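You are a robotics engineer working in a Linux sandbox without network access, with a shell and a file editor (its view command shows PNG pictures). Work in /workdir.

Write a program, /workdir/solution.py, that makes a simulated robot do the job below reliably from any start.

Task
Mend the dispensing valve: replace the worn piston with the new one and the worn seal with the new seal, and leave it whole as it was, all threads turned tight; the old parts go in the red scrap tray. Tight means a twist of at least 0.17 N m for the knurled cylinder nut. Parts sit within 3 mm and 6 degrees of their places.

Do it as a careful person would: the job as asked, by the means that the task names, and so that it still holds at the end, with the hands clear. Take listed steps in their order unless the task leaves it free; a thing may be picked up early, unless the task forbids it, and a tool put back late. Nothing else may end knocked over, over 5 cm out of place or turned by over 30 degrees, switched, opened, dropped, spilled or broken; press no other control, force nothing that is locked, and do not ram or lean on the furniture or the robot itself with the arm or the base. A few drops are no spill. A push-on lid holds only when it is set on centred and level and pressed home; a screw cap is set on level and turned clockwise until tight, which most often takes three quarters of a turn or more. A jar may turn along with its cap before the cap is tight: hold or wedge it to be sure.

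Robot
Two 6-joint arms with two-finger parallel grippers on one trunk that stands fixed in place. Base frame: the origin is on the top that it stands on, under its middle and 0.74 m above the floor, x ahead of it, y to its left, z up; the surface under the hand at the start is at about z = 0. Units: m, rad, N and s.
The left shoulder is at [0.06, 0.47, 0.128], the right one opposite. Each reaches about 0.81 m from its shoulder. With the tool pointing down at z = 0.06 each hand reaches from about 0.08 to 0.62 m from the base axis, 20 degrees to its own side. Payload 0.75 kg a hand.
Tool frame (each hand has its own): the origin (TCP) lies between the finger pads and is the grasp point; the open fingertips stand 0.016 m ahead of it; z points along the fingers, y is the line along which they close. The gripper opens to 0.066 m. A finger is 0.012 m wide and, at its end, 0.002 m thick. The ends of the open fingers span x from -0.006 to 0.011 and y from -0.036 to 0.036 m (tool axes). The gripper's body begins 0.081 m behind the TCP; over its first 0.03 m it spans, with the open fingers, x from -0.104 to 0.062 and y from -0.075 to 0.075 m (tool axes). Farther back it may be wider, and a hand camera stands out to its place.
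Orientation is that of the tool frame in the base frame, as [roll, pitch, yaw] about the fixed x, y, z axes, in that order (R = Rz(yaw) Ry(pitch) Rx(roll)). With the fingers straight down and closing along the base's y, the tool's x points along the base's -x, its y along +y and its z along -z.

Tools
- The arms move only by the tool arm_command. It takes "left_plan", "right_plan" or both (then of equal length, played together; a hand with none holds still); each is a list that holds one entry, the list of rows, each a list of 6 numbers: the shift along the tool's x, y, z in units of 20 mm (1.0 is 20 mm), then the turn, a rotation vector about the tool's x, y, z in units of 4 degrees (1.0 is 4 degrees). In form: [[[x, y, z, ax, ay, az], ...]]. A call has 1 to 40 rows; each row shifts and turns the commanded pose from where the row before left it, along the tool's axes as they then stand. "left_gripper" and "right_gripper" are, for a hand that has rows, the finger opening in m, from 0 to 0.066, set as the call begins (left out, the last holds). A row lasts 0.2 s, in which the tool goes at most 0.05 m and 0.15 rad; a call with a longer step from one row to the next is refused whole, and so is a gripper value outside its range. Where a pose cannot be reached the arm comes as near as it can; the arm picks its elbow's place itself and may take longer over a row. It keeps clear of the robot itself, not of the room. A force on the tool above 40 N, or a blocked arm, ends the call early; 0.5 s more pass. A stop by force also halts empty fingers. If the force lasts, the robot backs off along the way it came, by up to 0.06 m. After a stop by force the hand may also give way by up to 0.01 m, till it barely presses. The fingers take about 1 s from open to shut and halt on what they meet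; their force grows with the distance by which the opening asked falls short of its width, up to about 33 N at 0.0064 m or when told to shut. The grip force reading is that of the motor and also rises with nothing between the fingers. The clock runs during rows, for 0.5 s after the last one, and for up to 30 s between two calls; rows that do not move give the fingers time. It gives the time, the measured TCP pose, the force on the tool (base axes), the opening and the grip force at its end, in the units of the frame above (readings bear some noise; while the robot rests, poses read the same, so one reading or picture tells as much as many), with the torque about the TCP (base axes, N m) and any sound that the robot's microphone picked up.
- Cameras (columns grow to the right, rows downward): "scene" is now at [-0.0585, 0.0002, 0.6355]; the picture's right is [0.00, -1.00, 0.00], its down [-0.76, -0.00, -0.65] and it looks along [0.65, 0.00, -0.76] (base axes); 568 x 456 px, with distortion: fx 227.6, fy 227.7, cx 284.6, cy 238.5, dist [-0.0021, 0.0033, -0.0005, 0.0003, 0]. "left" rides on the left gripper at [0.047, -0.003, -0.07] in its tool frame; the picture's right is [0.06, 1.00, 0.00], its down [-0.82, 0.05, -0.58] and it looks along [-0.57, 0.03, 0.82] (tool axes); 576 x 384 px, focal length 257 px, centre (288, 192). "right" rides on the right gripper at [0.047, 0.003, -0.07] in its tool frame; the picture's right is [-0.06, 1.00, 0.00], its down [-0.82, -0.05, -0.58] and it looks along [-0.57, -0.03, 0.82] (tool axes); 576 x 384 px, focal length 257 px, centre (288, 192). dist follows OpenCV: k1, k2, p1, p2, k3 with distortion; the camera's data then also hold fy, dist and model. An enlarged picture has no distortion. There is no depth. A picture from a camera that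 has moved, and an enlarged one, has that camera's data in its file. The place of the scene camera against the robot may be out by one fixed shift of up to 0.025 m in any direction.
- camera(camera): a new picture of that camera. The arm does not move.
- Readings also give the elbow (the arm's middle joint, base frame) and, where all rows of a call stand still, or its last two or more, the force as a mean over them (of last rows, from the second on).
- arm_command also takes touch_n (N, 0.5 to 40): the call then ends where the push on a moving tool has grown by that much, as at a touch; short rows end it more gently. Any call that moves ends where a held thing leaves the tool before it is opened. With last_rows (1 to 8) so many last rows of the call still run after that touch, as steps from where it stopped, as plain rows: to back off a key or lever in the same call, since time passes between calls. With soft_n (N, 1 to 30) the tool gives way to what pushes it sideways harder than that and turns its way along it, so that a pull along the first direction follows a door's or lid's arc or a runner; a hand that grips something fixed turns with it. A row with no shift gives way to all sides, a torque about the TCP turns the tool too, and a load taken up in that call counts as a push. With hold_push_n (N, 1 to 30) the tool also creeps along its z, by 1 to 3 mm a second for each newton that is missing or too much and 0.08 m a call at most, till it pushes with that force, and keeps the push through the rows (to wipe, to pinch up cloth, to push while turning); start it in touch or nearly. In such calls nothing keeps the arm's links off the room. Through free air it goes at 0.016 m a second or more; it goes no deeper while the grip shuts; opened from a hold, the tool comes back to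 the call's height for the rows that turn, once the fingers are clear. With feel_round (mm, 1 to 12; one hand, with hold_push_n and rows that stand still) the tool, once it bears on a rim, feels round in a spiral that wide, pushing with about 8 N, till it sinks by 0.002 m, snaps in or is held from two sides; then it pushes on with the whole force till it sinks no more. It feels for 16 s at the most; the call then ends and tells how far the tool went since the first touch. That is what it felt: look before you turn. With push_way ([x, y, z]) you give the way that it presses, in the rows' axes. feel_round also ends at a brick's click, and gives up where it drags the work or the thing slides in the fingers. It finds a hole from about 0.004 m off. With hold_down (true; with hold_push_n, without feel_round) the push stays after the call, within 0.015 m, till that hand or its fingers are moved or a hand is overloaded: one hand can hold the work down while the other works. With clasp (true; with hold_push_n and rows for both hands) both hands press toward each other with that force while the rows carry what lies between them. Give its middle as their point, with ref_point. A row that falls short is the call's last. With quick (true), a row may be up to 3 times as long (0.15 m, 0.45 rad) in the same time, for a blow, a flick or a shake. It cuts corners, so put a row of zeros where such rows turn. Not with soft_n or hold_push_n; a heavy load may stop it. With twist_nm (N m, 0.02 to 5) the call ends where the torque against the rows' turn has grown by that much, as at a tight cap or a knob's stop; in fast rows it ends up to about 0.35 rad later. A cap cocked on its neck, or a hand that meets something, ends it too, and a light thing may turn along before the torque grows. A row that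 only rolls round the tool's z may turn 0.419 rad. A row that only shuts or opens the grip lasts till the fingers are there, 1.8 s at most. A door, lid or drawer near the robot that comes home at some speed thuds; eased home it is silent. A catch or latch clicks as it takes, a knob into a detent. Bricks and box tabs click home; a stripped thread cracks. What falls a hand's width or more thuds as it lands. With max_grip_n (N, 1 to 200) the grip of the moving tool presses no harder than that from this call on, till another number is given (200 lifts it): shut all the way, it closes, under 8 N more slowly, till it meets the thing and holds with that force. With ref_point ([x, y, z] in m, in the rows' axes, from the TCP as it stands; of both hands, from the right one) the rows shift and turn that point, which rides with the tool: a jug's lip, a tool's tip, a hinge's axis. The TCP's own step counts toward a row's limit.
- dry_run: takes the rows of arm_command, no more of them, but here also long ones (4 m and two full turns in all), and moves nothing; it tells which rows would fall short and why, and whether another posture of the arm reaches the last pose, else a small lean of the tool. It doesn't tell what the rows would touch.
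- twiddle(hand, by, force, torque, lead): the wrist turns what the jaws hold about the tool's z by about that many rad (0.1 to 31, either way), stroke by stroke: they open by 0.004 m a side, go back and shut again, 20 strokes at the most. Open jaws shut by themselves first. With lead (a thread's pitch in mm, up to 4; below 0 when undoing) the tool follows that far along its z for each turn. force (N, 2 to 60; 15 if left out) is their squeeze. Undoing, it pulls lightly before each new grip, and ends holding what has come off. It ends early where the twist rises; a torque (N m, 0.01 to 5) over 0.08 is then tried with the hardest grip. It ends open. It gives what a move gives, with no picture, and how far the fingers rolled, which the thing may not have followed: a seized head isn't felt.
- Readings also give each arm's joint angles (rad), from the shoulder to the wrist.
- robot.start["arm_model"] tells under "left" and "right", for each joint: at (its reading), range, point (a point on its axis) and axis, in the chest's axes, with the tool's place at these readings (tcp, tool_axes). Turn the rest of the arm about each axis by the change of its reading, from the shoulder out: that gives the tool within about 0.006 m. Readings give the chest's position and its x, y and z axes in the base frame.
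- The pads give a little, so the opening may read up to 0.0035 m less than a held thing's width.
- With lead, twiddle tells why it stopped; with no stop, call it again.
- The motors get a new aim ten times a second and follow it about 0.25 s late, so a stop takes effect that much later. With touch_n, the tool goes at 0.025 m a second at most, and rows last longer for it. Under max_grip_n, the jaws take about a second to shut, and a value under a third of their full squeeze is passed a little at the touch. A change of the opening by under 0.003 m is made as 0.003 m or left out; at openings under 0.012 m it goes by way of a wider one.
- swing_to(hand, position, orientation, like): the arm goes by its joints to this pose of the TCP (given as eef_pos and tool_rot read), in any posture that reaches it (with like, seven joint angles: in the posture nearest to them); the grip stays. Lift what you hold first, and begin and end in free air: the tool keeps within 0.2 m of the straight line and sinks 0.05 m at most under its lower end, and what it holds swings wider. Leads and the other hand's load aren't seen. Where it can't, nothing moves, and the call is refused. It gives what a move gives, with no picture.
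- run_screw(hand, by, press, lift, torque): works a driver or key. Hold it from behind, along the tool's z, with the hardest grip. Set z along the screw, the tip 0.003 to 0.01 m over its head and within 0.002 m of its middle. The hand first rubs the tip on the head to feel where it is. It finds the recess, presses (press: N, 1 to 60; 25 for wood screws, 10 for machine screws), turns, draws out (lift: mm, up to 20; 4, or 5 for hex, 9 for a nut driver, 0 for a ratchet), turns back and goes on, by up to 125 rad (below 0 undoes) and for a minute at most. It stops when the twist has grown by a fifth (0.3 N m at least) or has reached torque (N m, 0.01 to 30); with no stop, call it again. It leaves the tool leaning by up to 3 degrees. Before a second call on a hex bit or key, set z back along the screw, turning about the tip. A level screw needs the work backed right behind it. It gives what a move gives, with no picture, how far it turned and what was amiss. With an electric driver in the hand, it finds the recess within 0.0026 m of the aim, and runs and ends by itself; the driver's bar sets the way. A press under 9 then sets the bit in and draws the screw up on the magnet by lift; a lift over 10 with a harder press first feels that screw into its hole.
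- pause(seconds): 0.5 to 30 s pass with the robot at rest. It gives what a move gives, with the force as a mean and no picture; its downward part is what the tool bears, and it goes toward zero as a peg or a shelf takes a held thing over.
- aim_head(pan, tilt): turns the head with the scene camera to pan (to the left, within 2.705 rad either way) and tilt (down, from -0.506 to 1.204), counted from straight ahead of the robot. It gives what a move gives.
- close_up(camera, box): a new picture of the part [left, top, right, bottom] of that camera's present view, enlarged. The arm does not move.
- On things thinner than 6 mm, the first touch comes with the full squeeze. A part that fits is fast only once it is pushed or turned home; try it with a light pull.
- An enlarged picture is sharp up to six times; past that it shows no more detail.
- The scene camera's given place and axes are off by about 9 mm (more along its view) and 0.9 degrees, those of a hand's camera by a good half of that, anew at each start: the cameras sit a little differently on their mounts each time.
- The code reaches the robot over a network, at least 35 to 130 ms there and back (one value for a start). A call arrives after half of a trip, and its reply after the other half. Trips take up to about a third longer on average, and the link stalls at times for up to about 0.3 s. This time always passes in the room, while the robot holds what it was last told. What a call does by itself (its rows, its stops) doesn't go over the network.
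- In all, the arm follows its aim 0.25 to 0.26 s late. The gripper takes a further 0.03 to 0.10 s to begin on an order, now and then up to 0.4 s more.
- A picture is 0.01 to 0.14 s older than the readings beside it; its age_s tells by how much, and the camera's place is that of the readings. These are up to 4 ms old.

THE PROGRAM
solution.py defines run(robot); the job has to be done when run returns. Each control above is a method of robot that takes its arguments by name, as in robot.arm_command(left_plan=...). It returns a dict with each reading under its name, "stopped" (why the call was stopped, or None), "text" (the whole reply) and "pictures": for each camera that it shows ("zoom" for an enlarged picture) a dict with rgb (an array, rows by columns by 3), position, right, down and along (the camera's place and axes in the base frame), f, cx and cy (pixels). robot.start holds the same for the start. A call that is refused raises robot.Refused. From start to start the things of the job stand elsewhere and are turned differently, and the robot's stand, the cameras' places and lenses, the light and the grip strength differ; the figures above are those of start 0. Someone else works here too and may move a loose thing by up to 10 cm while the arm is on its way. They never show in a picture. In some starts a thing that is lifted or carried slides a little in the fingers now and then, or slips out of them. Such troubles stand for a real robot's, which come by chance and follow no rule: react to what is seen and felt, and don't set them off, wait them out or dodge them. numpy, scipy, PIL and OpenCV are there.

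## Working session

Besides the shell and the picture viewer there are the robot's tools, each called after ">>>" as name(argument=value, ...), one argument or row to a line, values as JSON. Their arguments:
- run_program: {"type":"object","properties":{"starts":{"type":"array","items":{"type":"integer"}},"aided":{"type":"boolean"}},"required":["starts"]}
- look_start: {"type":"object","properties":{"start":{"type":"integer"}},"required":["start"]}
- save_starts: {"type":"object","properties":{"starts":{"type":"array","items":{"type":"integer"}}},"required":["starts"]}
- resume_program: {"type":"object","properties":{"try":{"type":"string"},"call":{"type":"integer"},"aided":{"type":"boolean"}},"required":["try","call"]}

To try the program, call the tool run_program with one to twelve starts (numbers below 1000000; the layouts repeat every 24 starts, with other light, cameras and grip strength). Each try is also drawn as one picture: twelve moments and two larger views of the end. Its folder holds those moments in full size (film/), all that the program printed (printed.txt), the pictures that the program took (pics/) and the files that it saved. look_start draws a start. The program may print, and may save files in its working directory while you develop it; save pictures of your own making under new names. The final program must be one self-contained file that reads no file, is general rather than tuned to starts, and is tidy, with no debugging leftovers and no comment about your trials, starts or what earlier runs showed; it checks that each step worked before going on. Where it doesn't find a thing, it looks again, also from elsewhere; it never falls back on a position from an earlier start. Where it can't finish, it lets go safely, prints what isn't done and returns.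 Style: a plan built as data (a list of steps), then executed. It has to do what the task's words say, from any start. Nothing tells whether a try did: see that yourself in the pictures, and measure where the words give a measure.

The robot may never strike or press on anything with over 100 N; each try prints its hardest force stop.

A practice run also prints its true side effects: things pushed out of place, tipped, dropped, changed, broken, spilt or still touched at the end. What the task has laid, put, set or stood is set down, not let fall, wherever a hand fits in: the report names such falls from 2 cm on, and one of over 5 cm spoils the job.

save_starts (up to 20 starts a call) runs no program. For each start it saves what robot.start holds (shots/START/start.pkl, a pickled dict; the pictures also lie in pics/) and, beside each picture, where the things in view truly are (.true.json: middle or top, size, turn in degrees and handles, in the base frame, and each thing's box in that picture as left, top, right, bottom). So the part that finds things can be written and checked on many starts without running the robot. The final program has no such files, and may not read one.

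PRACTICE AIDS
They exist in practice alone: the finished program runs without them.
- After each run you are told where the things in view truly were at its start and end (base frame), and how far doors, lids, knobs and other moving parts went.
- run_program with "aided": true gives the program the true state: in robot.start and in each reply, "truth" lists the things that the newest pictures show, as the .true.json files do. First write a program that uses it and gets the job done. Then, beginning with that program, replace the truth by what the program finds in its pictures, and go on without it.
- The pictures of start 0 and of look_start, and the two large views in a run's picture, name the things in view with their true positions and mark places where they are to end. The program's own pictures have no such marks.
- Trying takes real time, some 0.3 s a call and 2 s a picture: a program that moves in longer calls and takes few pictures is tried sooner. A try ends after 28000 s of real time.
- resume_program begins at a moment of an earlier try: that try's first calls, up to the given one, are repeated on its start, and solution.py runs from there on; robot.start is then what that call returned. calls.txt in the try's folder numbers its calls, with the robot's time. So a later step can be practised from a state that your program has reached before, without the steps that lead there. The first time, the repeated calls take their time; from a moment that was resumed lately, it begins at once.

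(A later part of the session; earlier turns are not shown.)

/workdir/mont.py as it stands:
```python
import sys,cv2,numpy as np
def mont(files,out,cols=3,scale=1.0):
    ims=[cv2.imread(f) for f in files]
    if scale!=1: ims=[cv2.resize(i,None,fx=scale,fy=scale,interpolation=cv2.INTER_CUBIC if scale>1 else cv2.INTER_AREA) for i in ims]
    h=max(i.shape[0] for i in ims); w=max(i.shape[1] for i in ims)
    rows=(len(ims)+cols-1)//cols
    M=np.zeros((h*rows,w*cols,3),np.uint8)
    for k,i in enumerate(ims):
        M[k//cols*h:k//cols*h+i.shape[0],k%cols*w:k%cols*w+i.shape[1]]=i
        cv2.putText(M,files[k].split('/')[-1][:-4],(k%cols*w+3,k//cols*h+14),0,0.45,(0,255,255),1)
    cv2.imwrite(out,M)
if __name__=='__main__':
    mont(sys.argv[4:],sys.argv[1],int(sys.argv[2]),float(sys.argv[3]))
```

```bash
cd /workdir/dev; cat bench.py; cat dbg.py stop.py build.py lg.sh sm.sh; ls ../runs/028_start33 ../runs/028_start33/film
```

```text
from arm import *
# ---------------------------------------------------------------- the bench and what is where on it

class Thing:
    """One thing: its pose T in the valve's frame if that is known, or the arm that holds it and that arm's grasp.

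    A part of the valve has a seat, and meets it so much higher as its entry says.
    """

    def __init__(self, name, kind, seat=None, entry=0, seated=False):
        self.name, self.kind, self.entry, self.seated = name, kind, entry * MM, seated
        self.seat = None if seat is None else pose(np.array(seat) * MM)
        self.T = self.seat if seated else None
        self.arm = self.grasp = self.last_seen = None

    @property
    def pose(self):
        return self.arm.tool @ inv(self.grasp) if self.arm else self.T

    @property
    def middle(self):
        return apply(self.pose, self.kind.anchor)

    @property
    def height(self):
        """How far it is above its seat."""
        return self.pose[2, 3] - self.seat[2, 3]

    def over_seat(self, within):
        return np.linalg.norm((self.pose - self.seat)[:2, 3]) < within

    def lost(self):
        self.last_seen = self.last_seen if self.pose is None else self.middle * [1, 1, 0]
        self.T, self.arm, self.seated = None, None, False

    def seen_at(self, T):
        """Takes a new pose, turned about its own axis so as to be most like the old one."""
        if self.T is not None:
            turn = inv(T) @ self.T
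            turn = np.arctan2(turn[1, 0] - turn[0, 1], turn[0, 0] + turn[1, 1])
            T = spun(T, self.kind.step * round(turn / self.kind.step))
        self.T = T


class Head:
    """The scene camera; fix takes the poses that it gives into the valve's frame."""

    def __init__(self, robot):
        self.robot, self.mat, self.fix, self.whole = robot, mat_tint(robot.start["pictures"]["scene"]), np.eye(4), None

    def turn(self, pan, tilt):
        self.robot.aim_head(pan=pan, tilt=tilt)
        self.picture()

    def picture(self, at=None, radius=0.0):
        if at is None:
            picture = self.whole = self.robot.camera(camera="scene")["pictures"]["scene"]
        else:
            box = View(self.whole).box(apply(inv(self.fix), at), radius)
            picture = self.robot.close_up(camera="scene", box=box)["pictures"]["zoom"]
        view = View(picture, mat=self.mat)
        view.T = self.fix @ view.T
        return view


class Bench:
    """The robot and the things round it."""

    def __init__(self, robot):
        self.robot, self.head = robot, Head(robot)
        self.left, self.right = self.arms = Arm(robot, "left"), Arm(robot, "right")
        self.things = {thing.name: thing for thing in (
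            Thing("left nut", NUT, (0, STUD, 124), 9, True), Thing("right nut", NUT, (0, -STUD, 124), 9, True),
            Thing("cylinder", CYLINDER, (0, 0, 72), 61, True), Thing("spring", SPRING, (0, 0, 98), 10, True),
            Thing("worn piston", WORN_PISTON, (0, 0, 50), 34, True), Thing("worn seal", WORN_SEAL, (0, 0, 62), 10, True),
            Thing("tray", TRAY), Thing("holder", HOLDER),
            Thing("new piston", PISTON, (0, 0, 50), 34), Thing("new seal", SEAL, (0, 0, 62), 10))}
        self.clutter, self.bare = np.zeros((0, 3)), np.zeros((0, 3))

    def held_by(self, arm):
        return next((thing for thing in self.things.values() if thing.arm is arm), None)

    def valve(self, but=None):
        """The solids of the valve as far as it is put together, with their poses."""
        parts = [thing for thing in self.things.values() if thing.seated and thing is not but]
        if self.things["cylinder"].seated:
            parts = [thing for thing in parts if thing.kind in (CYLINDER, NUT)]
        return [(STAND, np.eye(4))] + [(thing.kind.shape, thing.T) for thing in parts]

    def loose(self, but=None):
        return [(thing.kind.shape, thing.pose) for thing in self.things.values()
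                if not thing.seated and thing is not but and thing.pose is not None]

    def screens(self, camera, but=None):
        """All that may hide something from a camera."""
        robot = [camera.fingers] if camera in self.arms else self.left.body() + self.right.body()
        return self.valve(but) + self.loose(but) + robot

    def cloud(self, but=None):
        """Points on all that the hand has to keep clear of."""
        solids = self.valve(but) + self.loose(but) + [(HEAD_POLE, self.left.base)]
        return np.vstack([apply(T, shape.skin) for shape, T in solids] + [self.clutter])

    def find_valve(self, camera, view, near, reach):
        """The valve's pose in the frame of a view, found by its blue cylinder, or None."""
        lift, T = pose(self.things["cylinder"].seat[:3, 3]), view.T
        view.T = inv(lift) @ T
        best = (0.5, None)
        for point in candidates(view, CYLINDER, [], near, reach)[:3]:
            close = camera.picture(apply(lift, point), 0.11)
            seen = close.T
            for _, guess in guesses(view, CYLINDER, [], point)[:6]:
                close.T = inv(guess) @ seen
                match = register(close, self.valve(), [camera.fingers] if camera in self.arms else [], 0.01,
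                                 (0.03, 0.05 if camera in self.arms else 0.016), (6, 5, 4, 3, 2, 1.5, 1, 0.7))
                log("  valve? share %.2f n %d" % (match.share, match.count), guess[:3, 3] * 1000, "yaw %.2f" % rotvec(guess)[2], match.numbers * 1000)  #dev
                if match.share > best[0]:
                    best = match.share, seen @ inv(close.T)
                    keep("valve", close, self.valve())  #dev
                if best[0] > 0.65:
                    break
            if best[1] is not None:
                break
        view.T = T
        return best[1]

    def look(self, arm):
        """Corrects where the arm thinks its hand is, by the valve in its camera's picture."""
        view = arm.picture()
        before = view.T  #dev
        if not arm.calibrated:
            valve = self.find_valve(arm, view, np.zeros(3), 0.1)
            if valve is None:
                return False
            view.T = inv(valve) @ view.T
        match = register(view, self.valve(), self.loose() + [arm.fingers])
        log("   look share %.2f n %d" % (match.share, match.count), gap(before @ inv(arm.mount), view.T @ inv(arm.mount)) * 1000); keep("look", view, self.valve(), self.loose() + [arm.fingers])  #dev
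        good = match.share > 0.5 and match.count > 40
        if good:
            arm.learn(view.T, match.information)
        return good

    def seek(self, camera, view, thing, near=(0, -0.03, 0), reach=0.36):
        """Searches a view for a loose thing, with a closer look at each likely patch."""
        known, best = self.screens(camera, thing), (0.46, None)
        for point in candidates(view, thing.kind, known, near, reach)[:5]:
            close = camera.picture(point, 2 * thing.kind.radius + 0.02)
            sure, T = identify(close, thing.kind, known, point, 0.003 if camera in self.arms else 0.0003)
            log("   seek", thing.name, point * 1000, "sure %.2f" % sure); keep("seek", close, [(thing.kind.shape, T)] if sure else [], known)  #dev
            best = max(best, (sure, T), key=first)
            if best[0] > 0.6:
                break
        if best[1] is not None:
            self.note(thing, best[1])
        return best[1] is not None

    def note(self, thing, T):
        """Takes in where a loose thing was seen; what is in the tray goes with it."""
        if thing.kind is TRAY and thing.T is not None:
            for part in filter(self.scrapped, list(self.things.values())):
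                part.T = moved(part.T, (T - thing.T)[:3, 3])
        thing.seen_at(T)
        self.clutter = self.clutter[np.linalg.norm((self.clutter - thing.middle)[:, :2], axis=1) > 1.5 * thing.kind.radius + 0.01]

    def stays(self, camera, view, thing):
        """Whether a view leaves it open, or shows, that a loose thing is where it was."""
        known = self.screens(camera, thing)
        if thing.kind is not TRAY:
            colour, judged = colour_score(view, thing.kind, thing.T, known)
            return judged < 0.5 or colour > -0.2
        chart = Chart(view, known, thing.middle, 0.16, 0.003)
        outline = chart.shadow([(TRAY.shape, thing.T)])
        amiss = (chart.red & ~chart.widen(outline, 0.006)) | (chart.mat & ~chart.widen(~outline, 0.006))
        log("   tray amiss %.0f of %.0f" % (np.sum(amiss & ~chart.hidden) * 9, np.sum(outline & ~chart.hidden) * 9))  #dev
        return np.sum(amiss & ~chart.hidden) * chart.cell ** 2 < 0.0006

    def glance(self):
        """Checks with the head that the loose things are where they were, and searches for those that are not."""
        view = self.head.picture(np.array([0, 0.02, 0]), 0.33)
        keep("glance", view, self.loose(), self.valve())  #dev
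        for thing in self.things.values():
            if thing.seated or thing.arm or self.scrapped(thing):
                continue
            if thing.T is not None:
                if self.stays(self.head, view, thing):
                    continue
                log("   gone:", thing.name)  #dev
                thing.last_seen = thing.middle
            if thing.last_seen is None or not self.seek(self.head, view, thing, thing.last_seen, 0.16):
                if not self.seek(self.head, view, thing, reach=0.45 if thing.kind is TRAY else 0.36):
                    thing.lost()

    def port_shows(self):
        """Whether the head sees the cylinder's port on the side that faces the robot."""
        port = apply(self.things["cylinder"].seat, PORT)
        view = self.head.picture(port, 0.04)
        keep("port", view, self.valve())  #dev
        return (tints(view.colours(view.project([[port]])))[0, 0] - view.mat)[1] < CYLINDER.tint[1] / 2

    def scrapped(self, thing):
        tray = self.things["tray"]
        if thing.kind not in (WORN_PISTON, WORN_SEAL) or thing.T is None or thing.arm or tray.T is None:
            return False
        return bool(np.all(np.abs(apply(inv(tray.T), thing.middle)) < [0.06, 0.045, 0.05]))

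    def chart(self):
        """Notes with the head where the mat is bare and what else stands on it."""
        view = self.head.picture()
        known = self.screens(self.head)
        chart = Chart(view, known, (0.1, 0, 0), 0.6, 0.005)
        chart.other *= ~chart.shadow(known, 0.012)
        self.clutter = clutter(chart)
        self.bare = chart.points[::4, ::4][~chart.widen(~chart.mat | chart.hidden, 0.04)[::4, ::4]]
import pickle, time, io, base64, zlib, traceback
np.set_printoptions(precision=2,suppress=True,linewidth=220)
_log=[]
class Recorder:
    def __init__(self, robot, start=None, first=0):
        self._r=robot; self.Refused=robot.Refused; self.start=start or robot.start; self.calls=[]; self.first=first
        self.calls.append(('start',{},self._plain(self.start),0))
    def _plain(self,r,pics=True):
        d={k:v for k,v in r.items() if k!='pictures'}
        d['pictures']={k:{a:p[a] for a in p.keys()} for k,p in r.get('pictures',{}).items()} if pics else {}
        return d
    def __getattr__(self,name):
        def call(**kw):
            t=time.time(); r=getattr(self._r,name)(**kw)
            self.calls.append((name,kw,self._plain(r,False),time.time()-t)); return r
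        return call
    def number(self): return self.first+len(self.calls)-1
    def save(self): pickle.dump(self.calls,open('calls.pkl','wb'))
def log(*a):
    with open('log.txt','a') as f: print(*a,file=f,end='' if False else '\n')
def draw(view, things, others=(), scale=1, spacing=4):
    im=cv2.resize(view.rgb[:,:,::-1],None,fx=scale,fy=scale,interpolation=cv2.INTER_CUBIC)
    for i,(shape,T) in enumerate(things):
        p,w=view.outline(shape,T,[t for j,t in enumerate(things) if j!=i]+list(others),spacing)
        for u in view.project(apply(T,p)):
            u=(u+0.5)*scale-0.5
            cv2.circle(im,(int(round(u[0]*16)),int(round(u[1]*16))),10,(0,0,255) if i%2==0 else (255,0,255),-1,cv2.LINE_AA,4)
    return im
def _name(s):
    for k,v in globals().items():
        if v is s: return k
        if isinstance(v,Kind) and v.shape is s: return k+'.shape'
    return 'fingers_shape(%.4f)'%(2*abs(s.corners[0][0][1]))
def keep(tag,view,things=(),others=(),**extra):
    _log.append(dict(tag=tag,rgb=cv2.imencode('.png',view.rgb)[1],mat=view.mat,f=view.f,centre=view.centre,T=view.T,poses=[T for _,T in things],others=[(_name(s),T) for s,T in others],**extra)); log('      [d%03d]'%len(_log))
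    cv2.imwrite('d%03d_%s.jpg'%(len(_log),tag),draw(view,things,others),[cv2.IMWRITE_JPEG_QUALITY,92])
def dump(): pickle.dump(_log,open('views.pkl','wb'))
class _P(pickle.Pickler):
    def persistent_id(self,o):
        if isinstance(o,Recorder): return 'robot'
        if isinstance(o,Shape):
            for k,v in globals().items():
                if v is o: return 'g:'+k
        if isinstance(o,(type,Kind)) or callable(o):
            for k,v in globals().items():
                if v is o and (isinstance(o,Kind) or getattr(o,'__module__','').startswith('<run') or getattr(o,'__module__','')=='__main__'): return 'g:'+k
        return None
def checkpoint(robot,name,obj):
    b=io.BytesIO(); h=obj[1].head; w=h.whole
    if w is not None: h.whole=dict(w,rgb=np.asarray(w['rgb'])*0)
    _P(b).dump(obj); h.whole=w
    pickle.dump((robot.calls[0][2],robot.number(),b.getvalue()),open('ck_%s_%d.pkl'%(name,robot.number()),'wb'))
def restore(robot,text):
    start,first,blob=pickle.loads(zlib.decompress(base64.b64decode(text)))
    robot=Recorder(robot,start,first)
    class U(pickle.Unpickler):
        def persistent_load(self,k): return robot if k=='robot' else globals()[k[2:]]
    return robot,U(io.BytesIO(blob)).load()

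STOP=99
TROUBLES=99
class Halt(Exception): pass
def _troubled(self):
    self.troubles=self.__dict__.get('troubles',0)+1
    if self.troubles>=TROUBLES: raise Halt('too many troubles')
Recorder.troubled=_troubled
def run(robot):
    if STATE:
        robot,(k0,bench)=restore(robot,STATE[min(STATE,key=lambda t:abs(t-robot.start.get('clock',0)))])
        k0=k0+2*(k0>2) if isinstance(k0,int) else [w for w,_,_ in PLAN].index(k0)
        for a in bench.arms: a.__dict__.setdefault('in_step',True)
        for t in bench.things.values(): t.__dict__.setdefault('last_seen',None)
    else: robot=Recorder(robot); k0,bench=0,Bench(robot)
    try:
        for k,(words,action,name) in enumerate(PLAN):
            if k0<=k<STOP:
                log('==',k,words,'call',robot.number(),'t %.0f'%bench.left.last['clock'])
                if not carry_out(bench,action,name):
                    print('NOT DONE',words); log('NOT DONE'); carry_out(bench,stand_back,None); break
                if k+1<len(PLAN): checkpoint(robot,'s%02d'%(k+1),(PLAN[k+1][0],bench))
    except Exception:
        e=traceback.format_exc(); log('HALT' if 'Halt: too' in e else e); print(e.strip().split('\n')[-1][-100:])
    finally: dump(); robot.save()
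TROUBLES=2
STOP=12
import sys,re,base64,zlib,pickle
args=sys.argv[1:]; state='None'
states={}
while '--state' in args:
    i=args.index('--state'); f=args[i+1]; start,first,blob=pickle.load(open(f,'rb')); del args[i:i+2]
    for p in start['pictures'].values(): p['rgb']=p['rgb']*0
    line=[l for l in open(f.rsplit('/',1)[0]+'/calls.txt') if l.split()[0]==str(first)][0]
    states[float(line.split()[1])]=base64.b64encode(zlib.compress(pickle.dumps((start,first,blob)))).decode()
    state=repr(states); print(f,line.strip())
files='geo.py see.py model.py find.py kin.py arm.py bench.py plan.py job.py'.split()+args
out=[re.sub(r'(?m)^from (geo|vis|kin|rec|arm|model|see|find|job|bench|plan) import \*\n','',open('/workdir/dev/'+f).read()) for f in files]
if 'dbg.py' not in args: out=[re.sub(r'(?m)^.*#dev\n','',t) for t in out]
text='\n\n'.join(out)+('\nSTATE=%s\n'%state if 'dbg.py' in args else '')
compile(text,'solution.py','exec')
open('/workdir/solution.py','w').write(text)
#!/bin/bash
# lg.sh run [from-step-regex] : condensed log
awk -v s="${2:-^==}" '$0~s{on=1} on' /workdir/runs/$1/log.txt | grep -v "guess tilt" | awk '/^      \[d/{printf " %s",$1;next}{printf "\n%s",$0}END{print ""}' | sed -e 's/  */ /g' -e "s/'left_//g" -e "s/, 'sound': None, 'stopped': None//" | cut -c1-${W:-190}
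#!/bin/bash
# sm.sh RUN... : one-glance summary of runs
for r in "$@"; do echo "## $r: $(grep '^==' /workdir/runs/$r/log.txt | tail -1)"; awk '/^==/{s=$2} /TROUBLE|!!|NOT DONE|Error|gone:/{print "  s" s ":" $0}' /workdir/runs/$r/log.txt | sed -e 's/  */ /g' | cut -c1-${W:-130} | head -${N:-14}; done
../runs/028_start33:
calls.pkl
calls.txt
d001_glance.jpg
d002_sight.jpg
d003_measure.jpg
d004_measure.jpg
d005_measure.jpg
d006_sight.jpg
d007_glance.jpg
d008_sight.jpg
d009_measure.jpg
d010_measure.jpg
d011_measure.jpg
d012_sight.jpg
d013_glance.jpg
d014_sight.jpg
d015_measure.jpg
d016_measure.jpg
d017_look.jpg
d018_measure.jpg
d019_measure.jpg
d020_measure.jpg
d021_sight.jpg
d022_glance.jpg
d023_sight.jpg
d024_measure.jpg
d025_measure.jpg
d026_look.jpg
d027_measure.jpg
film
film.png
log.txt
pics
printed.txt
solution.py
views.pkl

../runs/028_start33/film:
00_581s.png
01_613s.png
02_613s.png
03_646s.png
04_646s.png
05_681s.png
06_681s.png
07_717s.png
08_717s.png
09_756s.png
10_756s.png
11_784s.png
```

```bash
cd /workdir; python3 mont.py pics/a.png 2 1 runs/028_start33/film/07_717s.png runs/028_start33/film/08_717s.png runs/028_start33/film/11_784s.png runs/028_start33/d018_measure.jpg; python3 -c "
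from PIL import Image; print(Image.open('/workdir/pics/a.png').size)"; cat dev/see.py
```

```text
(1280, 800)
from geo import *
# ---------------------------------------------------------------- shapes and pictures

class Shape:
    """A rigid thing as its visible edges and the convex solids that hide what is behind (sizes in mm)."""

    def __init__(self):
        self.lines, self.rings, self.walls, self.solids, self.corners = [], [], [], [], []

    def line(self, a, b):
        self.lines.append((np.array(a) * MM, np.array(b) * MM))
        return self

    def ring(self, r, z, at=(0, 0)):
        self.rings.append((np.array([at[0], at[1], z]) * MM, r * MM))
        return self

    def solid(self, corners, grow=-0.15):
        planes = np.unique(ConvexHull(np.array(corners) * MM).equations.round(7), axis=0)
        self.solids.append(planes - [0, 0, 0, grow * MM])
        self.corners.append(np.array(corners) * MM)
        return self

    def box(self, x, y, z, edges="xyz", levels=(0, 1)):
        self.solid([(a, b, c) for a in x for b in y for c in z])
        for i in (0, 1):
            for j in (0, 1):
                if "x" in edges and j in levels:
                    self.line((x[0], y[i], z[j]), (x[1], y[i], z[j]))
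                if "y" in edges and j in levels:
                    self.line((x[i], y[0], z[j]), (x[i], y[1], z[j]))
                if "z" in edges:
                    self.line((x[i], y[j], z[0]), (x[i], y[j], z[1]))
        return self

    def drum(self, r, z, at=(0, 0), rings=(0, 1), wall=True):
        turn = np.linspace(0, 2 * np.pi, 20, endpoint=False)
        self.solid([(at[0] + r * np.cos(t), at[1] + r * np.sin(t), h) for t in turn for h in z], -0.05)
        for i in rings:
            self.ring(r, z[i], at)
        if wall:
            self.walls.append((np.array(at) * MM, r * MM, z[0] * MM, z[1] * MM))
        return self

    @cached_property
    def middle(self):
        return np.mean([end for ends in self.lines for end in ends] + [centre for centre, _ in self.rings], axis=0)

    @cached_property
    def skin(self):
        """Points all over the surface, about 4 mm apart."""
        points = []
        for corners in self.corners:
            for a, b, c in corners[ConvexHull(corners).simplices]:
                n = int(np.linalg.norm([b - a, c - a], axis=1).max() / 0.003) + 1
                u, v = np.array(np.triu_indices(n + 1)) / n
                points.append(a + np.outer(u, b - a) + np.outer(1 - v, c - a))
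        points = np.vstack(points)
        return points[np.unique(np.floor(points / 0.004), axis=0, return_index=True)[1]]

    def bottom(self, T):
        """The height of the lowest point at a pose."""
        return apply(T, np.vstack(self.corners))[:, 2].min()

    def distance(self, points):
        """How far the nearest of the points is from the solids, at the least; below 0 inside."""
        return min((points @ planes[:, :3].T + planes[:, 3]).max(1).min(initial=1) for planes in self.solids)

    def samples(self, eye, spacing):
        """Points along the edges as seen from eye, with the edges' directions."""
        lines, points, ways = list(self.lines), [], []
        for at, r, z0, z1 in self.walls:
            way = eye[:2] - at
            for side in (-1, 1) if np.linalg.norm(way) > 1.5 * r else ():
                t = np.arctan2(way[1], way[0]) + side * np.arccos(r / np.linalg.norm(way))
                foot = at + r * np.array([np.cos(t), np.sin(t)])
                lines.append((np.r_[foot, z0], np.r_[foot, z1]))
        for a, b in lines:
            n = max(2, int(np.linalg.norm(b - a) / spacing))
            points.append(a + np.outer((np.arange(n) + 0.5) / n, b - a))
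            ways.append(np.tile(unit(b - a), (n, 1)))
        for centre, r in self.rings:
            t = np.linspace(0, 2 * np.pi, max(12, int(2 * np.pi * r / spacing)), endpoint=False)
            points.append(centre + r * np.c_[np.cos(t), np.sin(t), 0 * t])
            ways.append(np.c_[-np.sin(t), np.cos(t), 0 * t])
        return np.vstack(points), np.vstack(ways)

    def hides(self, eye, points):
        hidden = np.zeros(len(points), bool)
        for planes in self.solids:
            outside = planes[:, :3] @ eye + planes[:, 3]
            rate = (points - eye) @ planes[:, :3].T
            t = -outside / np.where(np.abs(rate) < 1e-12, 1e-12, rate)
            enter = np.where(rate < 0, t, 0).max(1)
            leave = np.where(rate >= 0, t, 1).min(1)
            hidden |= np.minimum(leave, 1) > np.maximum(enter, 0)
        return hidden


class Coil(Shape):
    """A spring, taken as a tube of wire rings; only its outline against other things counts."""

    def __init__(self, r, wire, height):
        super().__init__()
        self.drum(r + wire, (0, height))
        z, t = (a.ravel() for a in np.meshgrid(np.linspace(2.3, height - 2.3, 11), np.arange(96) * np.pi / 48, indexing="ij"))
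        self.core, self.wire = np.c_[r * np.cos(t), r * np.sin(t), z] * MM, wire * MM
        self.ways = np.c_[-np.sin(t), np.cos(t), 0 * t]

    def samples(self, eye, spacing):
        out = unit(np.cross(self.ways, self.core - eye)) * self.wire
        return np.vstack([self.core + out, self.core - out]), np.vstack([self.ways, self.ways])

    def hides(self, eye, points):
        along = unit(points - eye) @ (self.core - eye).T
        return np.any(np.sum((self.core - eye) ** 2, 1) - along ** 2 < (0.97 * self.wire) ** 2, axis=1)


def tints(rgb):
    """Red and blue against green, which light and shade leave much the same."""
    logs = np.log(rgb + 10.0)
    return logs[..., [0, 2]] - logs[..., [1]]


def mat_tint(picture):
    found = tints(cv2.blur(np.asarray(picture["rgb"]), (5, 5))).reshape(-1, 2)
    green = found[(found[:, 0] < -0.13) & (found[:, 1] < -0.02)]
    return np.median(green, axis=0) if len(green) > 500 else np.array([-0.24, -0.11])


class View:
    """A picture with its pinhole camera; T is the camera's pose, mat the tint that this camera gives the mat."""

    def __init__(self, picture, T=None, mat=None):
        self.rgb, self.mat = np.asarray(picture["rgb"]), mat
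        self.f, self.centre = picture["f"], np.array([picture["cx"], picture["cy"]]) - 0.5
        axes = Rotation.from_matrix(np.c_[picture["right"], picture["down"], picture["along"]])
        self.T = pose(picture["position"], axes.as_matrix()) if T is None else T
        self.size = np.array(self.rgb.shape[1::-1])
        self.smooth = cv2.GaussianBlur(self.rgb.astype(np.float32), (0, 0), 0.8)

    def project(self, points, T=None):
        local = apply(inv(self.T if T is None else T), points)
        return self.centre + self.f * local[..., :2] / np.maximum(local[..., 2:], 1e-3)

    def ray(self, pixel):
        flat = (np.asarray(pixel, float) - self.centre) / self.f
        return unit(np.concatenate([flat, np.ones_like(flat[..., :1])], -1) @ self.T[:3, :3].T)

    def at_height(self, pixel, z):
        way = self.ray(pixel)
        return self.T[:3, 3] + way * (z - self.T[2, 3]) / way[..., 2:]

    def box(self, at, radius, zoom=6):
        """The part of this picture that shows a ball of the radius round a point."""
        half = self.f * radius / np.linalg.norm(at - self.T[:3, 3]) * self.size / self.size[1]
        half = np.clip(half, self.size / 2 / zoom, self.size / 2)
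        middle = np.clip(self.project(at), half, self.size - half)
        return np.rint(np.r_[middle - half, middle + half]).astype(int).tolist()

    def inside(self, pixels, margin=3):
        return np.all((pixels > margin) & (pixels < self.size - 1 - margin), axis=-1)

    def colours(self, pixels):
        flat = pixels.reshape(len(pixels), -1, 2).astype(np.float32)
        found = cv2.remap(self.smooth, flat, None, cv2.INTER_LINEAR, borderMode=cv2.BORDER_REPLICATE)
        return found.reshape(pixels.shape[:-1] + (3,))

    def outline(self, shape, T, others=(), spacing=5):
        """The edge points of a shape that are in sight: points and directions, in its own axes."""
        eye = apply(inv(T), self.T[:3, 3])
        points, ways = shape.samples(eye, spacing * np.linalg.norm(eye - shape.middle) / self.f)
        placed = apply(T, points)
        keep = self.inside(self.project(placed)) & ((placed - self.T[:3, 3]) @ self.T[:3, 2] > 0.02)
        keep &= np.abs(np.sum(unit(points - eye) * ways, 1)) < 0.97
        for thing, where in [(shape, T), *others]:
            back = inv(where)
            keep[keep] = ~thing.hides(apply(back, self.T[:3, 3]), apply(back, placed[keep]))
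        return points[keep], ways[keep]

    def normals(self, points, ways):
        pixels = self.project(points)
        along = unit(self.project(points + 1e-4 * ways) - pixels)
        return pixels, along[:, ::-1] * [1, -1]

    def slopes(self, pixels, normals, reach):
        """The colour's rate of change across each edge, at half-pixel steps out to the reach."""
        steps = np.arange(-reach - 1, reach + 1.1, 0.5)
        across = pixels[:, None] + steps[:, None] * normals[:, None]
        along = (normals[:, ::-1] * [1, -1])[:, None]
        profile = sum(self.colours(across + k * along) for k in (-1.5, 0, 1.5)) / 3
        return steps[1:-1], np.linalg.norm(profile[:, 2:] - profile[:, :-2], axis=-1)

    def edges(self, pixels, normals, reach):
        """The offset of the likeliest edge along each normal, and a weight that is 0 where there is none."""
        steps, slope = self.slopes(pixels, normals, reach)
        before, here, after = slope[:, :-2], slope[:, 1:-1], slope[:, 2:]
        peak = (here >= before) & (here > after) & (here > 4)
        worth = peak * np.sqrt(np.minimum(here, 60)) * np.exp(-(steps[1:-1] / reach) ** 2)
        rows, best = np.arange(len(pixels)), worth.argmax(1)
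        a, b, c = before[rows, best], here[rows, best], after[rows, best]
        offset = steps[1:-1][best] + 0.25 * (a - c) / np.minimum(a - 2 * b + c, -1e-6)
        found = worth[rows, best] > 0
        return np.where(found, offset, 0), found * np.minimum(b / 20, 1)

    def best_shift(self, pixels, normals, reach):
        """The shift in the picture, within the reach, that lays the most edge points on edges that run their way."""
        scale = min(1.0, 16 / reach)
        small = cv2.GaussianBlur(cv2.resize(self.smooth, None, fx=scale, fy=scale, interpolation=cv2.INTER_AREA), (0, 0), 0.6)
        gx, gy = (cv2.Sobel(small, cv2.CV_32F, *order) / 8 for order in ((1, 0), (0, 1)))
        xx, xy, yy = (gx * gx).sum(2), (gx * gy).sum(2), (gy * gy).sum(2)
        r = int(np.ceil(reach * scale))
        norm = xx + yy + 25
        fields = np.pad(np.stack([(xx - yy) / norm, 2 * xy / norm]), ((0, 0), (r + 1, r + 1), (r + 1, r + 1)))
        total = np.zeros((2 * r + 1, 2 * r + 1))
        for (u, v), (a, b) in zip(np.rint((pixels + 0.5) * scale + 0.5).astype(int), normals):
            patch = fields[:, v:v + 2 * r + 1, u:u + 2 * r + 1]
            total += np.maximum(patch[0] * (a * a - b * b) + patch[1] * 2 * a * b, 0) ** 2
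        row, column = np.unravel_index(total.argmax(), total.shape)
        return np.array([column - r, row - r]) / scale, total.max() / len(pixels)


class Match:
    """How well a fit came out: the share of edge points found, their number, and the information on its numbers."""

    def __init__(self, numbers, share, count, information):
        self.numbers, self.share, self.count, self.information = numbers, share, count, information


def fit(sights, spread, reaches, search=0):
    """Adjusts some numbers, from zero, until modelled edges lie on those in the pictures.

    Each sight is (view, shape, place, screens): place(numbers) is the shape's pose in the frame of the view, and
    screens are (shape, pose) of what may hide it. Spread is how far each number may be out. Reaches and the first,
    rough search are lengths at the thing.
    """
    prior = np.diag(1 / np.asarray(spread, float) ** 2)
    x, steps = np.zeros(len(prior)), np.eye(len(prior)) * 1e-6
    for stage, reach in enumerate([search] * bool(search) + list(reaches)):
        targets = []
        for view, shape, place, screens in sights:
            T = place(x)
            points, ways = view.outline(shape, T, screens)
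            if len(points) < 4:
                continue
            pixels, normals = view.normals(apply(T, points), ways @ T[:3, :3].T)
            scale = view.f / np.linalg.norm(apply(T, points.mean(0)) - view.T[:3, 3])
            span = max(reach * scale, 1.5)
            if search and stage == 0:
                shift = view.best_shift(pixels, normals, span)[0]
                offsets, weights = normals @ shift, np.full(len(points), 0.3)
            else:
                offsets, weights = view.edges(pixels, normals, span)
            targets.append((view, place, points, pixels + offsets[:, None] * normals, normals, weights, span, scale))
        if not targets:
            return Match(x, 0.0, 0, 0 * prior)

        def misses(numbers):
            return np.concatenate([np.sum((view.project(apply(place(numbers), points)) - goal) * normals, 1)
                                   for view, place, points, goal, normals, *_ in targets])

        weights, spans, scales = (np.concatenate([np.broadcast_to(t[k], len(t[2])) for t in targets]) for k in (5, 6, 7))
        miss = misses(x)
        J = np.stack([misses(x + step) - miss for step in steps], 1) / 1e-6
        for _ in range(5):
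            trust = weights / (1 + (4 * miss / spans) ** 2) / np.maximum(spans / 2, 1) ** 2
            information = J.T @ (trust[:, None] * J)
            x = x - np.linalg.solve(information + prior, J.T @ (trust * miss) + prior @ x)
            miss = misses(x)
    found = (weights > 0) & (np.abs(miss) < np.maximum(0.7, 0.25 * MM * scales))
    return Match(x, found.mean(), len(miss), information)


def register(view, things, screens=(), search=0, spread=(0.004, 0.03), reaches=(2.5, 1.5, 1, 0.6, 0.4)):
    """Moves the view's camera to where the things, which stand at known poses, fit its picture."""
    start = view.T

    def sight(k):
        shape, T = things[k]
        return view, shape, lambda x: start @ inv(nudged(start, x)) @ T, [*things[:k], *things[k + 1:], *screens]

    match = fit([sight(k) for k in range(len(things))], np.repeat(spread, 3), np.array(reaches) * MM, search)
    view.T = nudged(start, match.numbers)
    return match
```

View /workdir/pics/a.png

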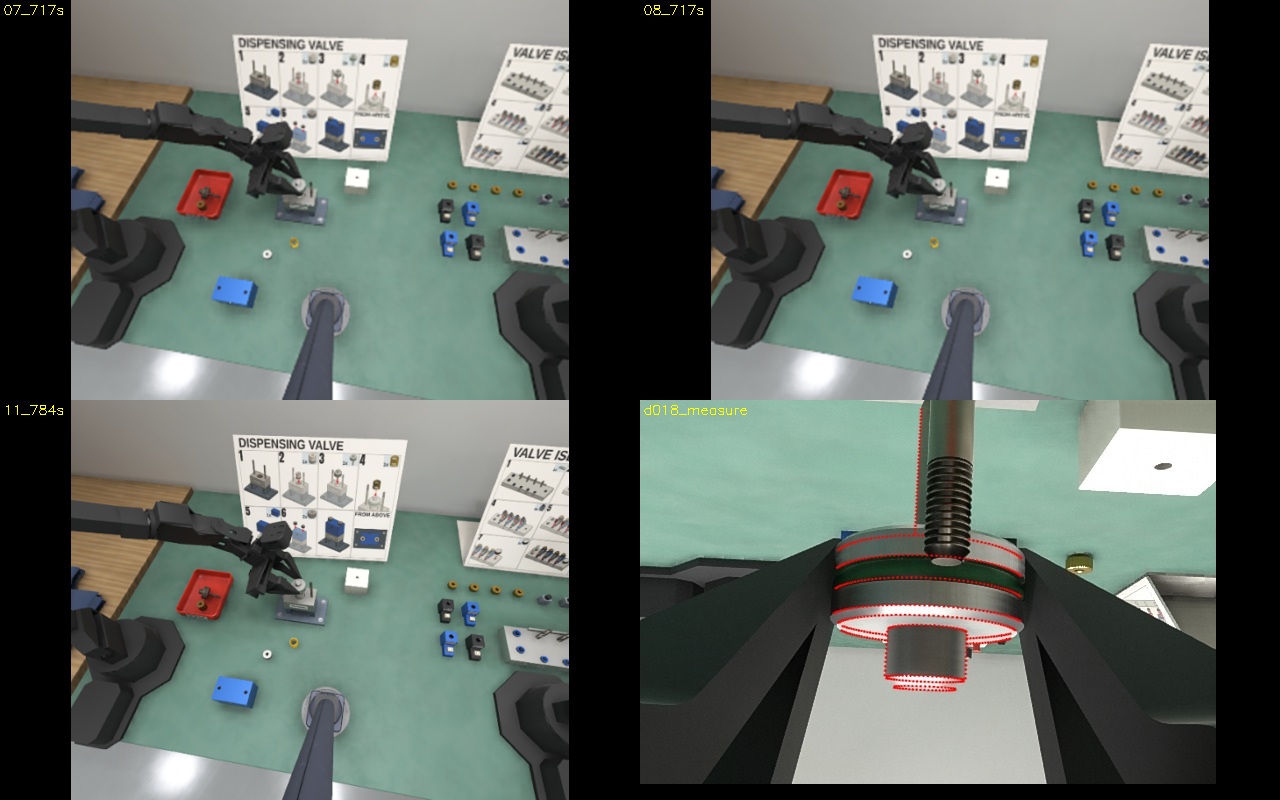

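```bash
cd /workdir/dev; for r in 026_start26 026_start33; do echo "## $r"; W=130 ./lg.sh $r '^== 11' | awk '/^== 12/{exit}1' | grep -E -A4 -B6 "trimmed" | head -30; done; cat t16.py; cat find.py
```

```text
## 026_start26
 move t 521 miss [ 0.13 -0.15 -0.99 1.56 -3.67 0.77] w 0.0322 F [-3.3, -4.4, -3.6]
 measure new piston share 0.94 n 271 [ 0.09 0.32 0.14 0.17 -2.91 0.29] [d112]
 travel t 530 miss [-3.2 0.78 -1.43 8.39 -4.53 3.19] q [ 1.15 0.39 1.24 -0.23 2. -0.5 ]
 move t 532 miss [ 0.46 0.33 -0.14 1.22 -0.43 -1.68] w 0.0322 F [-0.2, -1.4, 0.0]
 look share 0.84 n 189 [-0.13 0.16 0.6 -0.5 0.19 3.02] [d113]
 measure new piston share 0.98 n 273 [ 0.04 0.03 0.13 1.35 -4.23 -0. ] [d114]
 trimmed in 1 [0.16 0.12]
 sunk to [ 0.14 0.84 30.4 ] entry 34.0 tilt [ 4.64 -15.49]
 move t 539 miss [ 0.22 0.43 9.03 -10.74 -7.63 -2.27] w 0.0322 F [0.5, -4.0, 14.4]
 lowered to [0.68 0.32 7.96]
 move t 542 miss [-0.07 0.05 0.53 -3.17 -1. -0.89] w 0.0322 F [2.8, -6.9, 16.9]
## 026_start33
 measure new piston share 0.95 n 421 [-0.32 0.11 -0.14 -0.11 -1.01 -1.32] [d133]
 travel t 686 miss [ 1.42 1.32 -1.34 4.95 -0.94 -9.43] q [ 0.79 -0.06 1.97 0.8 0.99 1.67]
 move t 688 miss [-2.05 0.45 -2.9 8.29 5. -1.21] w 0.0322 F [-1.1, 2.8, -1.2]
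 look share 0.92 n 145 [-0.62 0.11 -0.28 0.93 -3.67 1.88] [d134]
 measure new piston share 0.93 n 426 [0.04 0.07 0.1 2.5 0.62 0. ] [d135]
 move t 690 miss [-0.95 -0.25 -0.59 0.47 4.11 -0.8 ] w 0.0322 F [-3.9, 2.8, -1.8]
 trimmed in 8 [0.61 0.08]
 sunk to [ 0.44 -0.06 30.42] entry 34.0 tilt [ 5.7 -13.99]
 move t 705 miss [ -1.53 -6.83 21.67 -49.03 -7.4 0.66] w 0.0322 F [-0.6, 1.7, 21.6]
 lowered to [-0.96 -9.13 21.14]
 move t 708 miss [-0.03 -0.36 0.85 -4.64 1.68 4.57] w 0.0322 F [-0.7, 3.1, 13.0]
--
 measure new piston share 0.91 n 380 [ 0.54 0.25 -0.76 1.54 -0.82 1.84] [d142]
 travel t 756 miss [ 0.65 1.02 -3.72 10.39 9.29 0.64] q [ 0.87 -0.16 2.07 0.72 0.75 1.96]
 move t 758 miss [-0.69 -0.95 1.15 -0.87 -0.74 -0.52] w 0.0322 F [0.2, -0.8, 0.1]
 look share 0.98 n 138 [ 0.01 0.03 -0.26 1.9 -0.81 0.7 ] [d143]
 measure new piston share 0.94 n 429 [0.03 0.16 0.27 5.33 0.31 0.01] [d144]
 move t 760 miss [-0.07 -1.05 0.73 -3.79 -3.55 -1.07] w 0.0322 F [0.0, -2.0, 0.7]
 trimmed in 6 [-0.17 0.1 ]
 sunk to [-0.37 -0.47 28.3 ] entry 34.0 tilt [ 12.1 -14.28]
 move t 772 miss [ 0.34 -5.98 20.78 -47.95 -13.27 3.61] w 0.0322 F [-2.7, 0.8, 18.0]
 lowered to [ 0.82 -8.44 20.29]
 move t 775 miss [-0.04 -0.07 0.75 -4.36 -1.64 -0.16] w 0.0322 F [1.9, 3.3, 15.4]
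"""offline planner test on the 24 layouts (truth poses)"""
import pickle,json,time,sys,builtins
builtins.log=lambda *a:0; builtins.keep=lambda *a,**k:0
from plan import *
np.set_printoptions(precision=0,suppress=True,linewidth=200)
class R: pass
def describe(arm,thing,T,G):
    tool=T@G; lean=angle(G[:3,2],-EZ); q=arm.angles(tool)
    return '%s lean %.0f slant %.0f yaw %.0f room %.0f q6 %.1f'%(arm.side[0],np.degrees(lean),np.degrees(angle(tool[:3,2],-EZ)),np.degrees(np.arctan2(-tool[0,1],tool[1,1])),1000*room(tool,thing.kind.opening,b.cloud(thing),fingers_shape(.05).bottom(tool)-.0005),q[5])
for s in map(int,sys.argv[1:]):
    r=R(); r.start=pickle.load(open(f'../shots/{s}/start.pkl','rb')); b=Bench(r); T={}
    for c in ('scene','left','right'):
        for t in json.load(open(f'../shots/{s}/pics/000_{c}.true.json'))['things']: T[t['name']]=t
    V=pose(np.array(T['blue air cylinder']['centre'])*[1,1,0])
    for a in b.arms: a.valve=V; a.calibrated=True
    b.head.fix=inv(V); b.things['tray'].T=pose([0,.265,0]); b.things['holder'].T=pose([.1,-.135,0])
    for n in ('new seal','new piston'):
        t=T[n]; k=b.things[n].kind; tilt=np.radians({135:136}.get(t['tilt'],t['tilt']))
        head={0:-3.0,2:-2.9,9:1.0,11:-2.9,13:-2.9,20:-2.9,23:-2.9,6:2.1}.get(s,0)
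        b.things[n].T=k.lying((np.array(t['centre'])-V[:3,3])*[1,1,0],tilt,head)
    pic=r.start['pictures']['scene']; b.head.picture=lambda *a:View(pic,inv(V)@View(pic).T,b.head.mat)
    b.chart(); t0=time.time(); print('start',s,end=' ')
    for a in b.arms: a.q=HOME
    def go(name,what):
        th=b.things[name]
        for k in range(4):
            places={'park':parking_places,'tray':tray_places,'seat':seat_places}[what](b,th)
            w=direct(b,th,places,what=='seat' or th.seated); final=w is not None
            if final: arm,G=b.left,w
            else:
                w=relay(b,th)
                if w is None: print('  ',name,'NO PLAN'); return
                arm,G,places=w
            T=th.T; cost,P=stance(arm,th,places,G,b.cloud(th))
            if P is None: print('  ',name,'NO PLACE'); return
            try:
                arm.width=th.kind.opening; arm.q=route(b,arm,arm.angles(backed(T@G)))[-1]; arm.width=th.kind.width
                arm.q=arm.angles(moved(T@G,EZ*rise(T))); th.arm,th.grasp,th.seated=arm,G,False
                n=len(route(b,arm,arm.angles(moved(P@G,EZ*rise(P)))))
            except Trouble as e: print('  ',name,e); n=0
            th.arm=None; arm.q=arm.angles(backed(P@G)) if arm is b.left else HOME
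            if name.startswith('new') and (k or not final or angle(G[:3,2],-EZ)>0.1 or angle(T[:3,2],EZ)>0.1): print('  ',name,what if final else 'relay','|',describe(arm,th,T,G),'->',apply(P,th.kind.anchor)[:2]*1000,'tilt %.0f'%np.degrees(angle(P[:3,2],EZ)),describe(arm,th,P,G),'rows',n)
            th.T=P; th.seated=final and what=='seat'
            if final: return
    for n in ('left nut','right nut','cylinder','spring'): go(n,'park')
    for n in ('worn piston','worn seal'): go(n,'tray')
    for n in ('new seal','new piston','spring','cylinder','left nut','right nut'): go(n,'seat')
    print('t %.0f'%(time.time()-t0))
from model import *
# ---------------------------------------------------------------- finding things in pictures

class Chart:
    """A square of a level plane as a view shows it, seen from straight above; known things hide parts of it."""

    def __init__(self, view, known, middle, reach, cell):
        self.view, self.middle, self.cell, self.half = view, np.asarray(middle, float), cell, int(reach / cell)
        steps = np.arange(-self.half, self.half + 1) * cell
        self.points = self.middle + np.stack(np.meshgrid(steps, steps, [0], indexing="ij"), -1)[:, :, 0]
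        pixels = view.project(self.points)
        self.rgb, self.seen = view.colours(pixels), view.inside(pixels, 1)
        self.tints = tints(self.rgb) - view.mat
        self.mat = self.seen & (np.linalg.norm(self.tints, axis=-1) < 0.13)
        self.red = (self.tints[..., 0] > 0.6) & (self.tints @ [0.4, 1] > 0.27)
        self.hidden = ~self.seen | self.shadow([thing for thing in known if thing[0] is not TRAY.shape], 0.002)
        self.other = np.float32(~self.mat & ~self.red & ~self.hidden)

    def shadow(self, things, grow=0.0):
        """The cells in front of or behind the things."""
        mask, eye = np.zeros(self.seen.shape, np.uint8), self.view.T[:3, 3]
        for shape, T in things:
            for corners in shape.corners:
                ways = apply(T, corners) - eye
                cast = eye + ways * (self.middle[2] - eye[2]) / np.minimum(ways[:, 2:], -0.005)
                cells = np.clip((cast - self.middle)[:, 1::-1] / self.cell + self.half, -3e4, 3e4)
                cv2.fillConvexPoly(mask, cv2.convexHull(np.int32(np.rint(cells * 16))), 1, cv2.LINE_8, 4)
        return self.widen(mask, grow)

    def widen(self, mask, by):
        size = 2 * int(round(by / self.cell)) + 1
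        return cv2.dilate(np.uint8(mask), cv2.getStructuringElement(cv2.MORPH_ELLIPSE, (size, size))) > 0

    def evidence(self, kind):
        """For each cell: 1 for the kind's colour, -1 for another, between for the mat's, which bright metal mirrors."""
        along, across = np.moveaxis(self.tints @ np.c_[kind.tint, kind.tint[::-1] * [1, -1]] / (kind.tint @ kind.tint), -1, 0)
        likeness = np.clip(5 * np.min([along - 0.4, 2.2 - along, 0.2 + 0.5 * along - np.abs(across)], axis=0), -1, 1)
        likeness[self.mat] = np.maximum(likeness[self.mat], -0.4)
        likeness[self.red] = 1 if kind is TRAY else -1
        o_ring = (self.tints[..., 0] < -0.12) & (self.tints[..., 1] < 0)
        return np.float32(np.where(self.hidden | o_ring, 0, likeness))

    def scores(self, evidence, inside, kind):
        """How well an outline, laid on each cell in turn, holds the evidence and has bare mat round it."""
        rim = self.widen(inside, 0.9 * kind.radius) & ~self.widen(inside, 0.25 * kind.radius)
        far = np.abs(np.argwhere(rim) - self.half).max(initial=1)
        part = (slice(self.half - far, self.half + far + 1),) * 2
        total = cv2.filter2D(evidence, -1, np.float32(inside[part]), borderType=cv2.BORDER_CONSTANT)
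        total -= cv2.filter2D(self.other, -1, np.float32(rim[part]), borderType=cv2.BORDER_CONSTANT)
        return total * self.cell ** 2 / (np.pi * kind.radius ** 2)


def candidates(view, kind, known, middle, reach):
    """Places within the reach where a patch of the kind's size and colour shows, the likeliest first."""
    chart = Chart(view, known, [middle[0], middle[1], min(kind.anchor[2], 0.025)], reach, kind.radius / 6)
    disc = np.linalg.norm(chart.points - chart.middle, axis=-1) < 1.1 * kind.radius
    scores = chart.scores(chart.evidence(kind), disc, kind)
    peaks = (scores > 0.12) & (scores == cv2.dilate(scores, np.ones((17, 17))))
    return chart.points[peaks][np.argsort(-scores[peaks])]


def on_ray(view, kind, point, tilt, heading):
    """The pose at rest in which the kind's anchor is seen in the direction of a point."""
    height = apply(kind.lying(np.zeros(3), tilt, heading), kind.anchor)[2]
    return kind.lying(view.at_height(view.project(point), height) * [1, 1, 0], tilt, heading)


def guesses(view, kind, known, point):
    """The poses near a point whose outlines suit the colours best, with their scores, the likeliest first."""
    extent = np.linalg.norm(np.vstack(kind.shape.corners) - kind.anchor, axis=1).max()
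    chart = Chart(view, known, point, 1.8 * extent + 1.5 * kind.radius, kind.radius / 14)
    evidence, found, kept = chart.evidence(kind), [], []
    near = np.linalg.norm(chart.points - chart.middle, axis=-1) < 1.2 * kind.radius
    for tilt in kind.tilts:
        for heading in kind.headings(tilt, np.radians(10 if kind.round else 6)):
            inside = chart.shadow([(kind.shape, on_ray(view, kind, point, tilt, heading))])
            scores = np.where(near, chart.scores(evidence, inside, kind), -9)
            found.append((scores.max(), chart.points.reshape(-1, 3)[scores.argmax()], tilt, heading))
    apart = 0.3 if kind.round else 0.1
    for score, at, tilt, heading in sorted(found, key=lambda guess: -guess[0]):
        if score > 0 and len(kept) < 12 and all(tilt != t or np.cos(heading - h) < np.cos(apart) for _, _, t, h in kept):
            kept.append((score, at, tilt, heading))
    return [(score, on_ray(view, kind, *rest)) for score, *rest in kept]


def refine(view, kind, T, screens, spread, reaches=(2.5, 1.5, 1, 0.6, 0.4), search=0):
    """The pose next to T at which the kind's edges fit the picture, and how well they do."""
    def place(step):
        return nudged(T @ pose(kind.anchor), step) @ pose(-kind.anchor)

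    match = fit([(view, kind.shape, place, screens)], spread, np.array(reaches) * MM, search)
    return place(match.numbers), match


def colour_score(view, kind, T, known):
    """The mean evidence within the kind's outline at a pose, and the share of that outline that can be judged."""
    chart = Chart(view, known, apply(T, kind.anchor), 4 * kind.radius, kind.radius / 14)
    evidence = chart.evidence(kind)[chart.shadow([(kind.shape, T)])]
    return evidence.sum() / max(np.count_nonzero(evidence), 1), np.count_nonzero(evidence) / max(len(evidence), 1)


def identify(view, kind, known, point, rise=0.0003, expected=None):
    """The pose of a thing of this kind that lies near a point and how sure that is; rise is the doubt in its height."""
    def rated(guess, search, weight):
        T, match = refine(view, kind, guess, known, [0.004, 0.004, rise, 0.01, 0.01, 0.1], search=search)
        colour, judged = colour_score(view, kind, T, known)
        log('     guess tilt %.0f weight %.2f share %.2f n %d colour %.2f judged %.2f' % (np.degrees(angle(T[:3, 2], EZ)), weight, match.share, match.count, colour, judged), apply(T, kind.anchor) * 1000)  #dev
        return weight * match.share * np.clip(2 * colour + 0.6, 0, 1) * min(1, judged / 0.4), T, weight

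    found, likely = (0.0, None, 0), guesses(view, kind, known, point)
    tried = [(guess, 0.006, min(np.sqrt(score / likely[0][0]) + 0.2, 1)) for score, guess in likely]
    for guess, search, weight in [(expected, 0, 1.3), (expected, 0.006, 1.1)] * (expected is not None) + tried:
        if weight > max(0.7, found[0] + 0.1):
            found = max(found, rated(guess, search, weight), key=first)
    for turn in (0.1, -0.1) if 0.25 < found[0] < 0.85 * found[2] and abs(found[1][2, 2]) < 0.9 else ():
        turned = nudged(found[1] @ pose(kind.anchor), np.r_[0, 0, 0, EZ * turn]) @ pose(-kind.anchor)
        found = max(found, rated(turned, 0, found[2]), key=first)
    return found[:2]


def clutter(chart):
    """Points in whatever else stands on the mat, taken to be as tall and as deep as the patch that it hides allows."""
    eye, stuff = chart.view.T[:3, 3], cv2.morphologyEx(chart.other, cv2.MORPH_OPEN, np.ones((3, 3)))
    stuff = cv2.morphologyEx(stuff, cv2.MORPH_CLOSE, np.ones((3, 3))) > 0
    ranges, points = np.arange(0.2, 1.0, chart.cell), [np.zeros((0, 3))]
    for bearing in np.arange(-1.0, 0.75, 0.012):
        line = eye * [1, 1, 0] + np.outer(ranges, [np.cos(bearing), np.sin(bearing), 0])
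        cells = np.clip(np.rint((line - chart.middle)[:, :2] / chart.cell).astype(int) + chart.half, 0, 2 * chart.half)
        for first, last in np.flatnonzero(np.diff(np.r_[0, stuff[tuple(cells.T)], 0])).reshape(-1, 2):
            for k in range(first, min(last, first + 30), 6):
                height = min(eye[2] * (1 - ranges[k] / ranges[last - 1]), 0.28)
                points.append(line[k] + np.outer(np.arange(height, 0, -0.01 if k == first else -0.025), EZ))
    return np.vstack(points)
```

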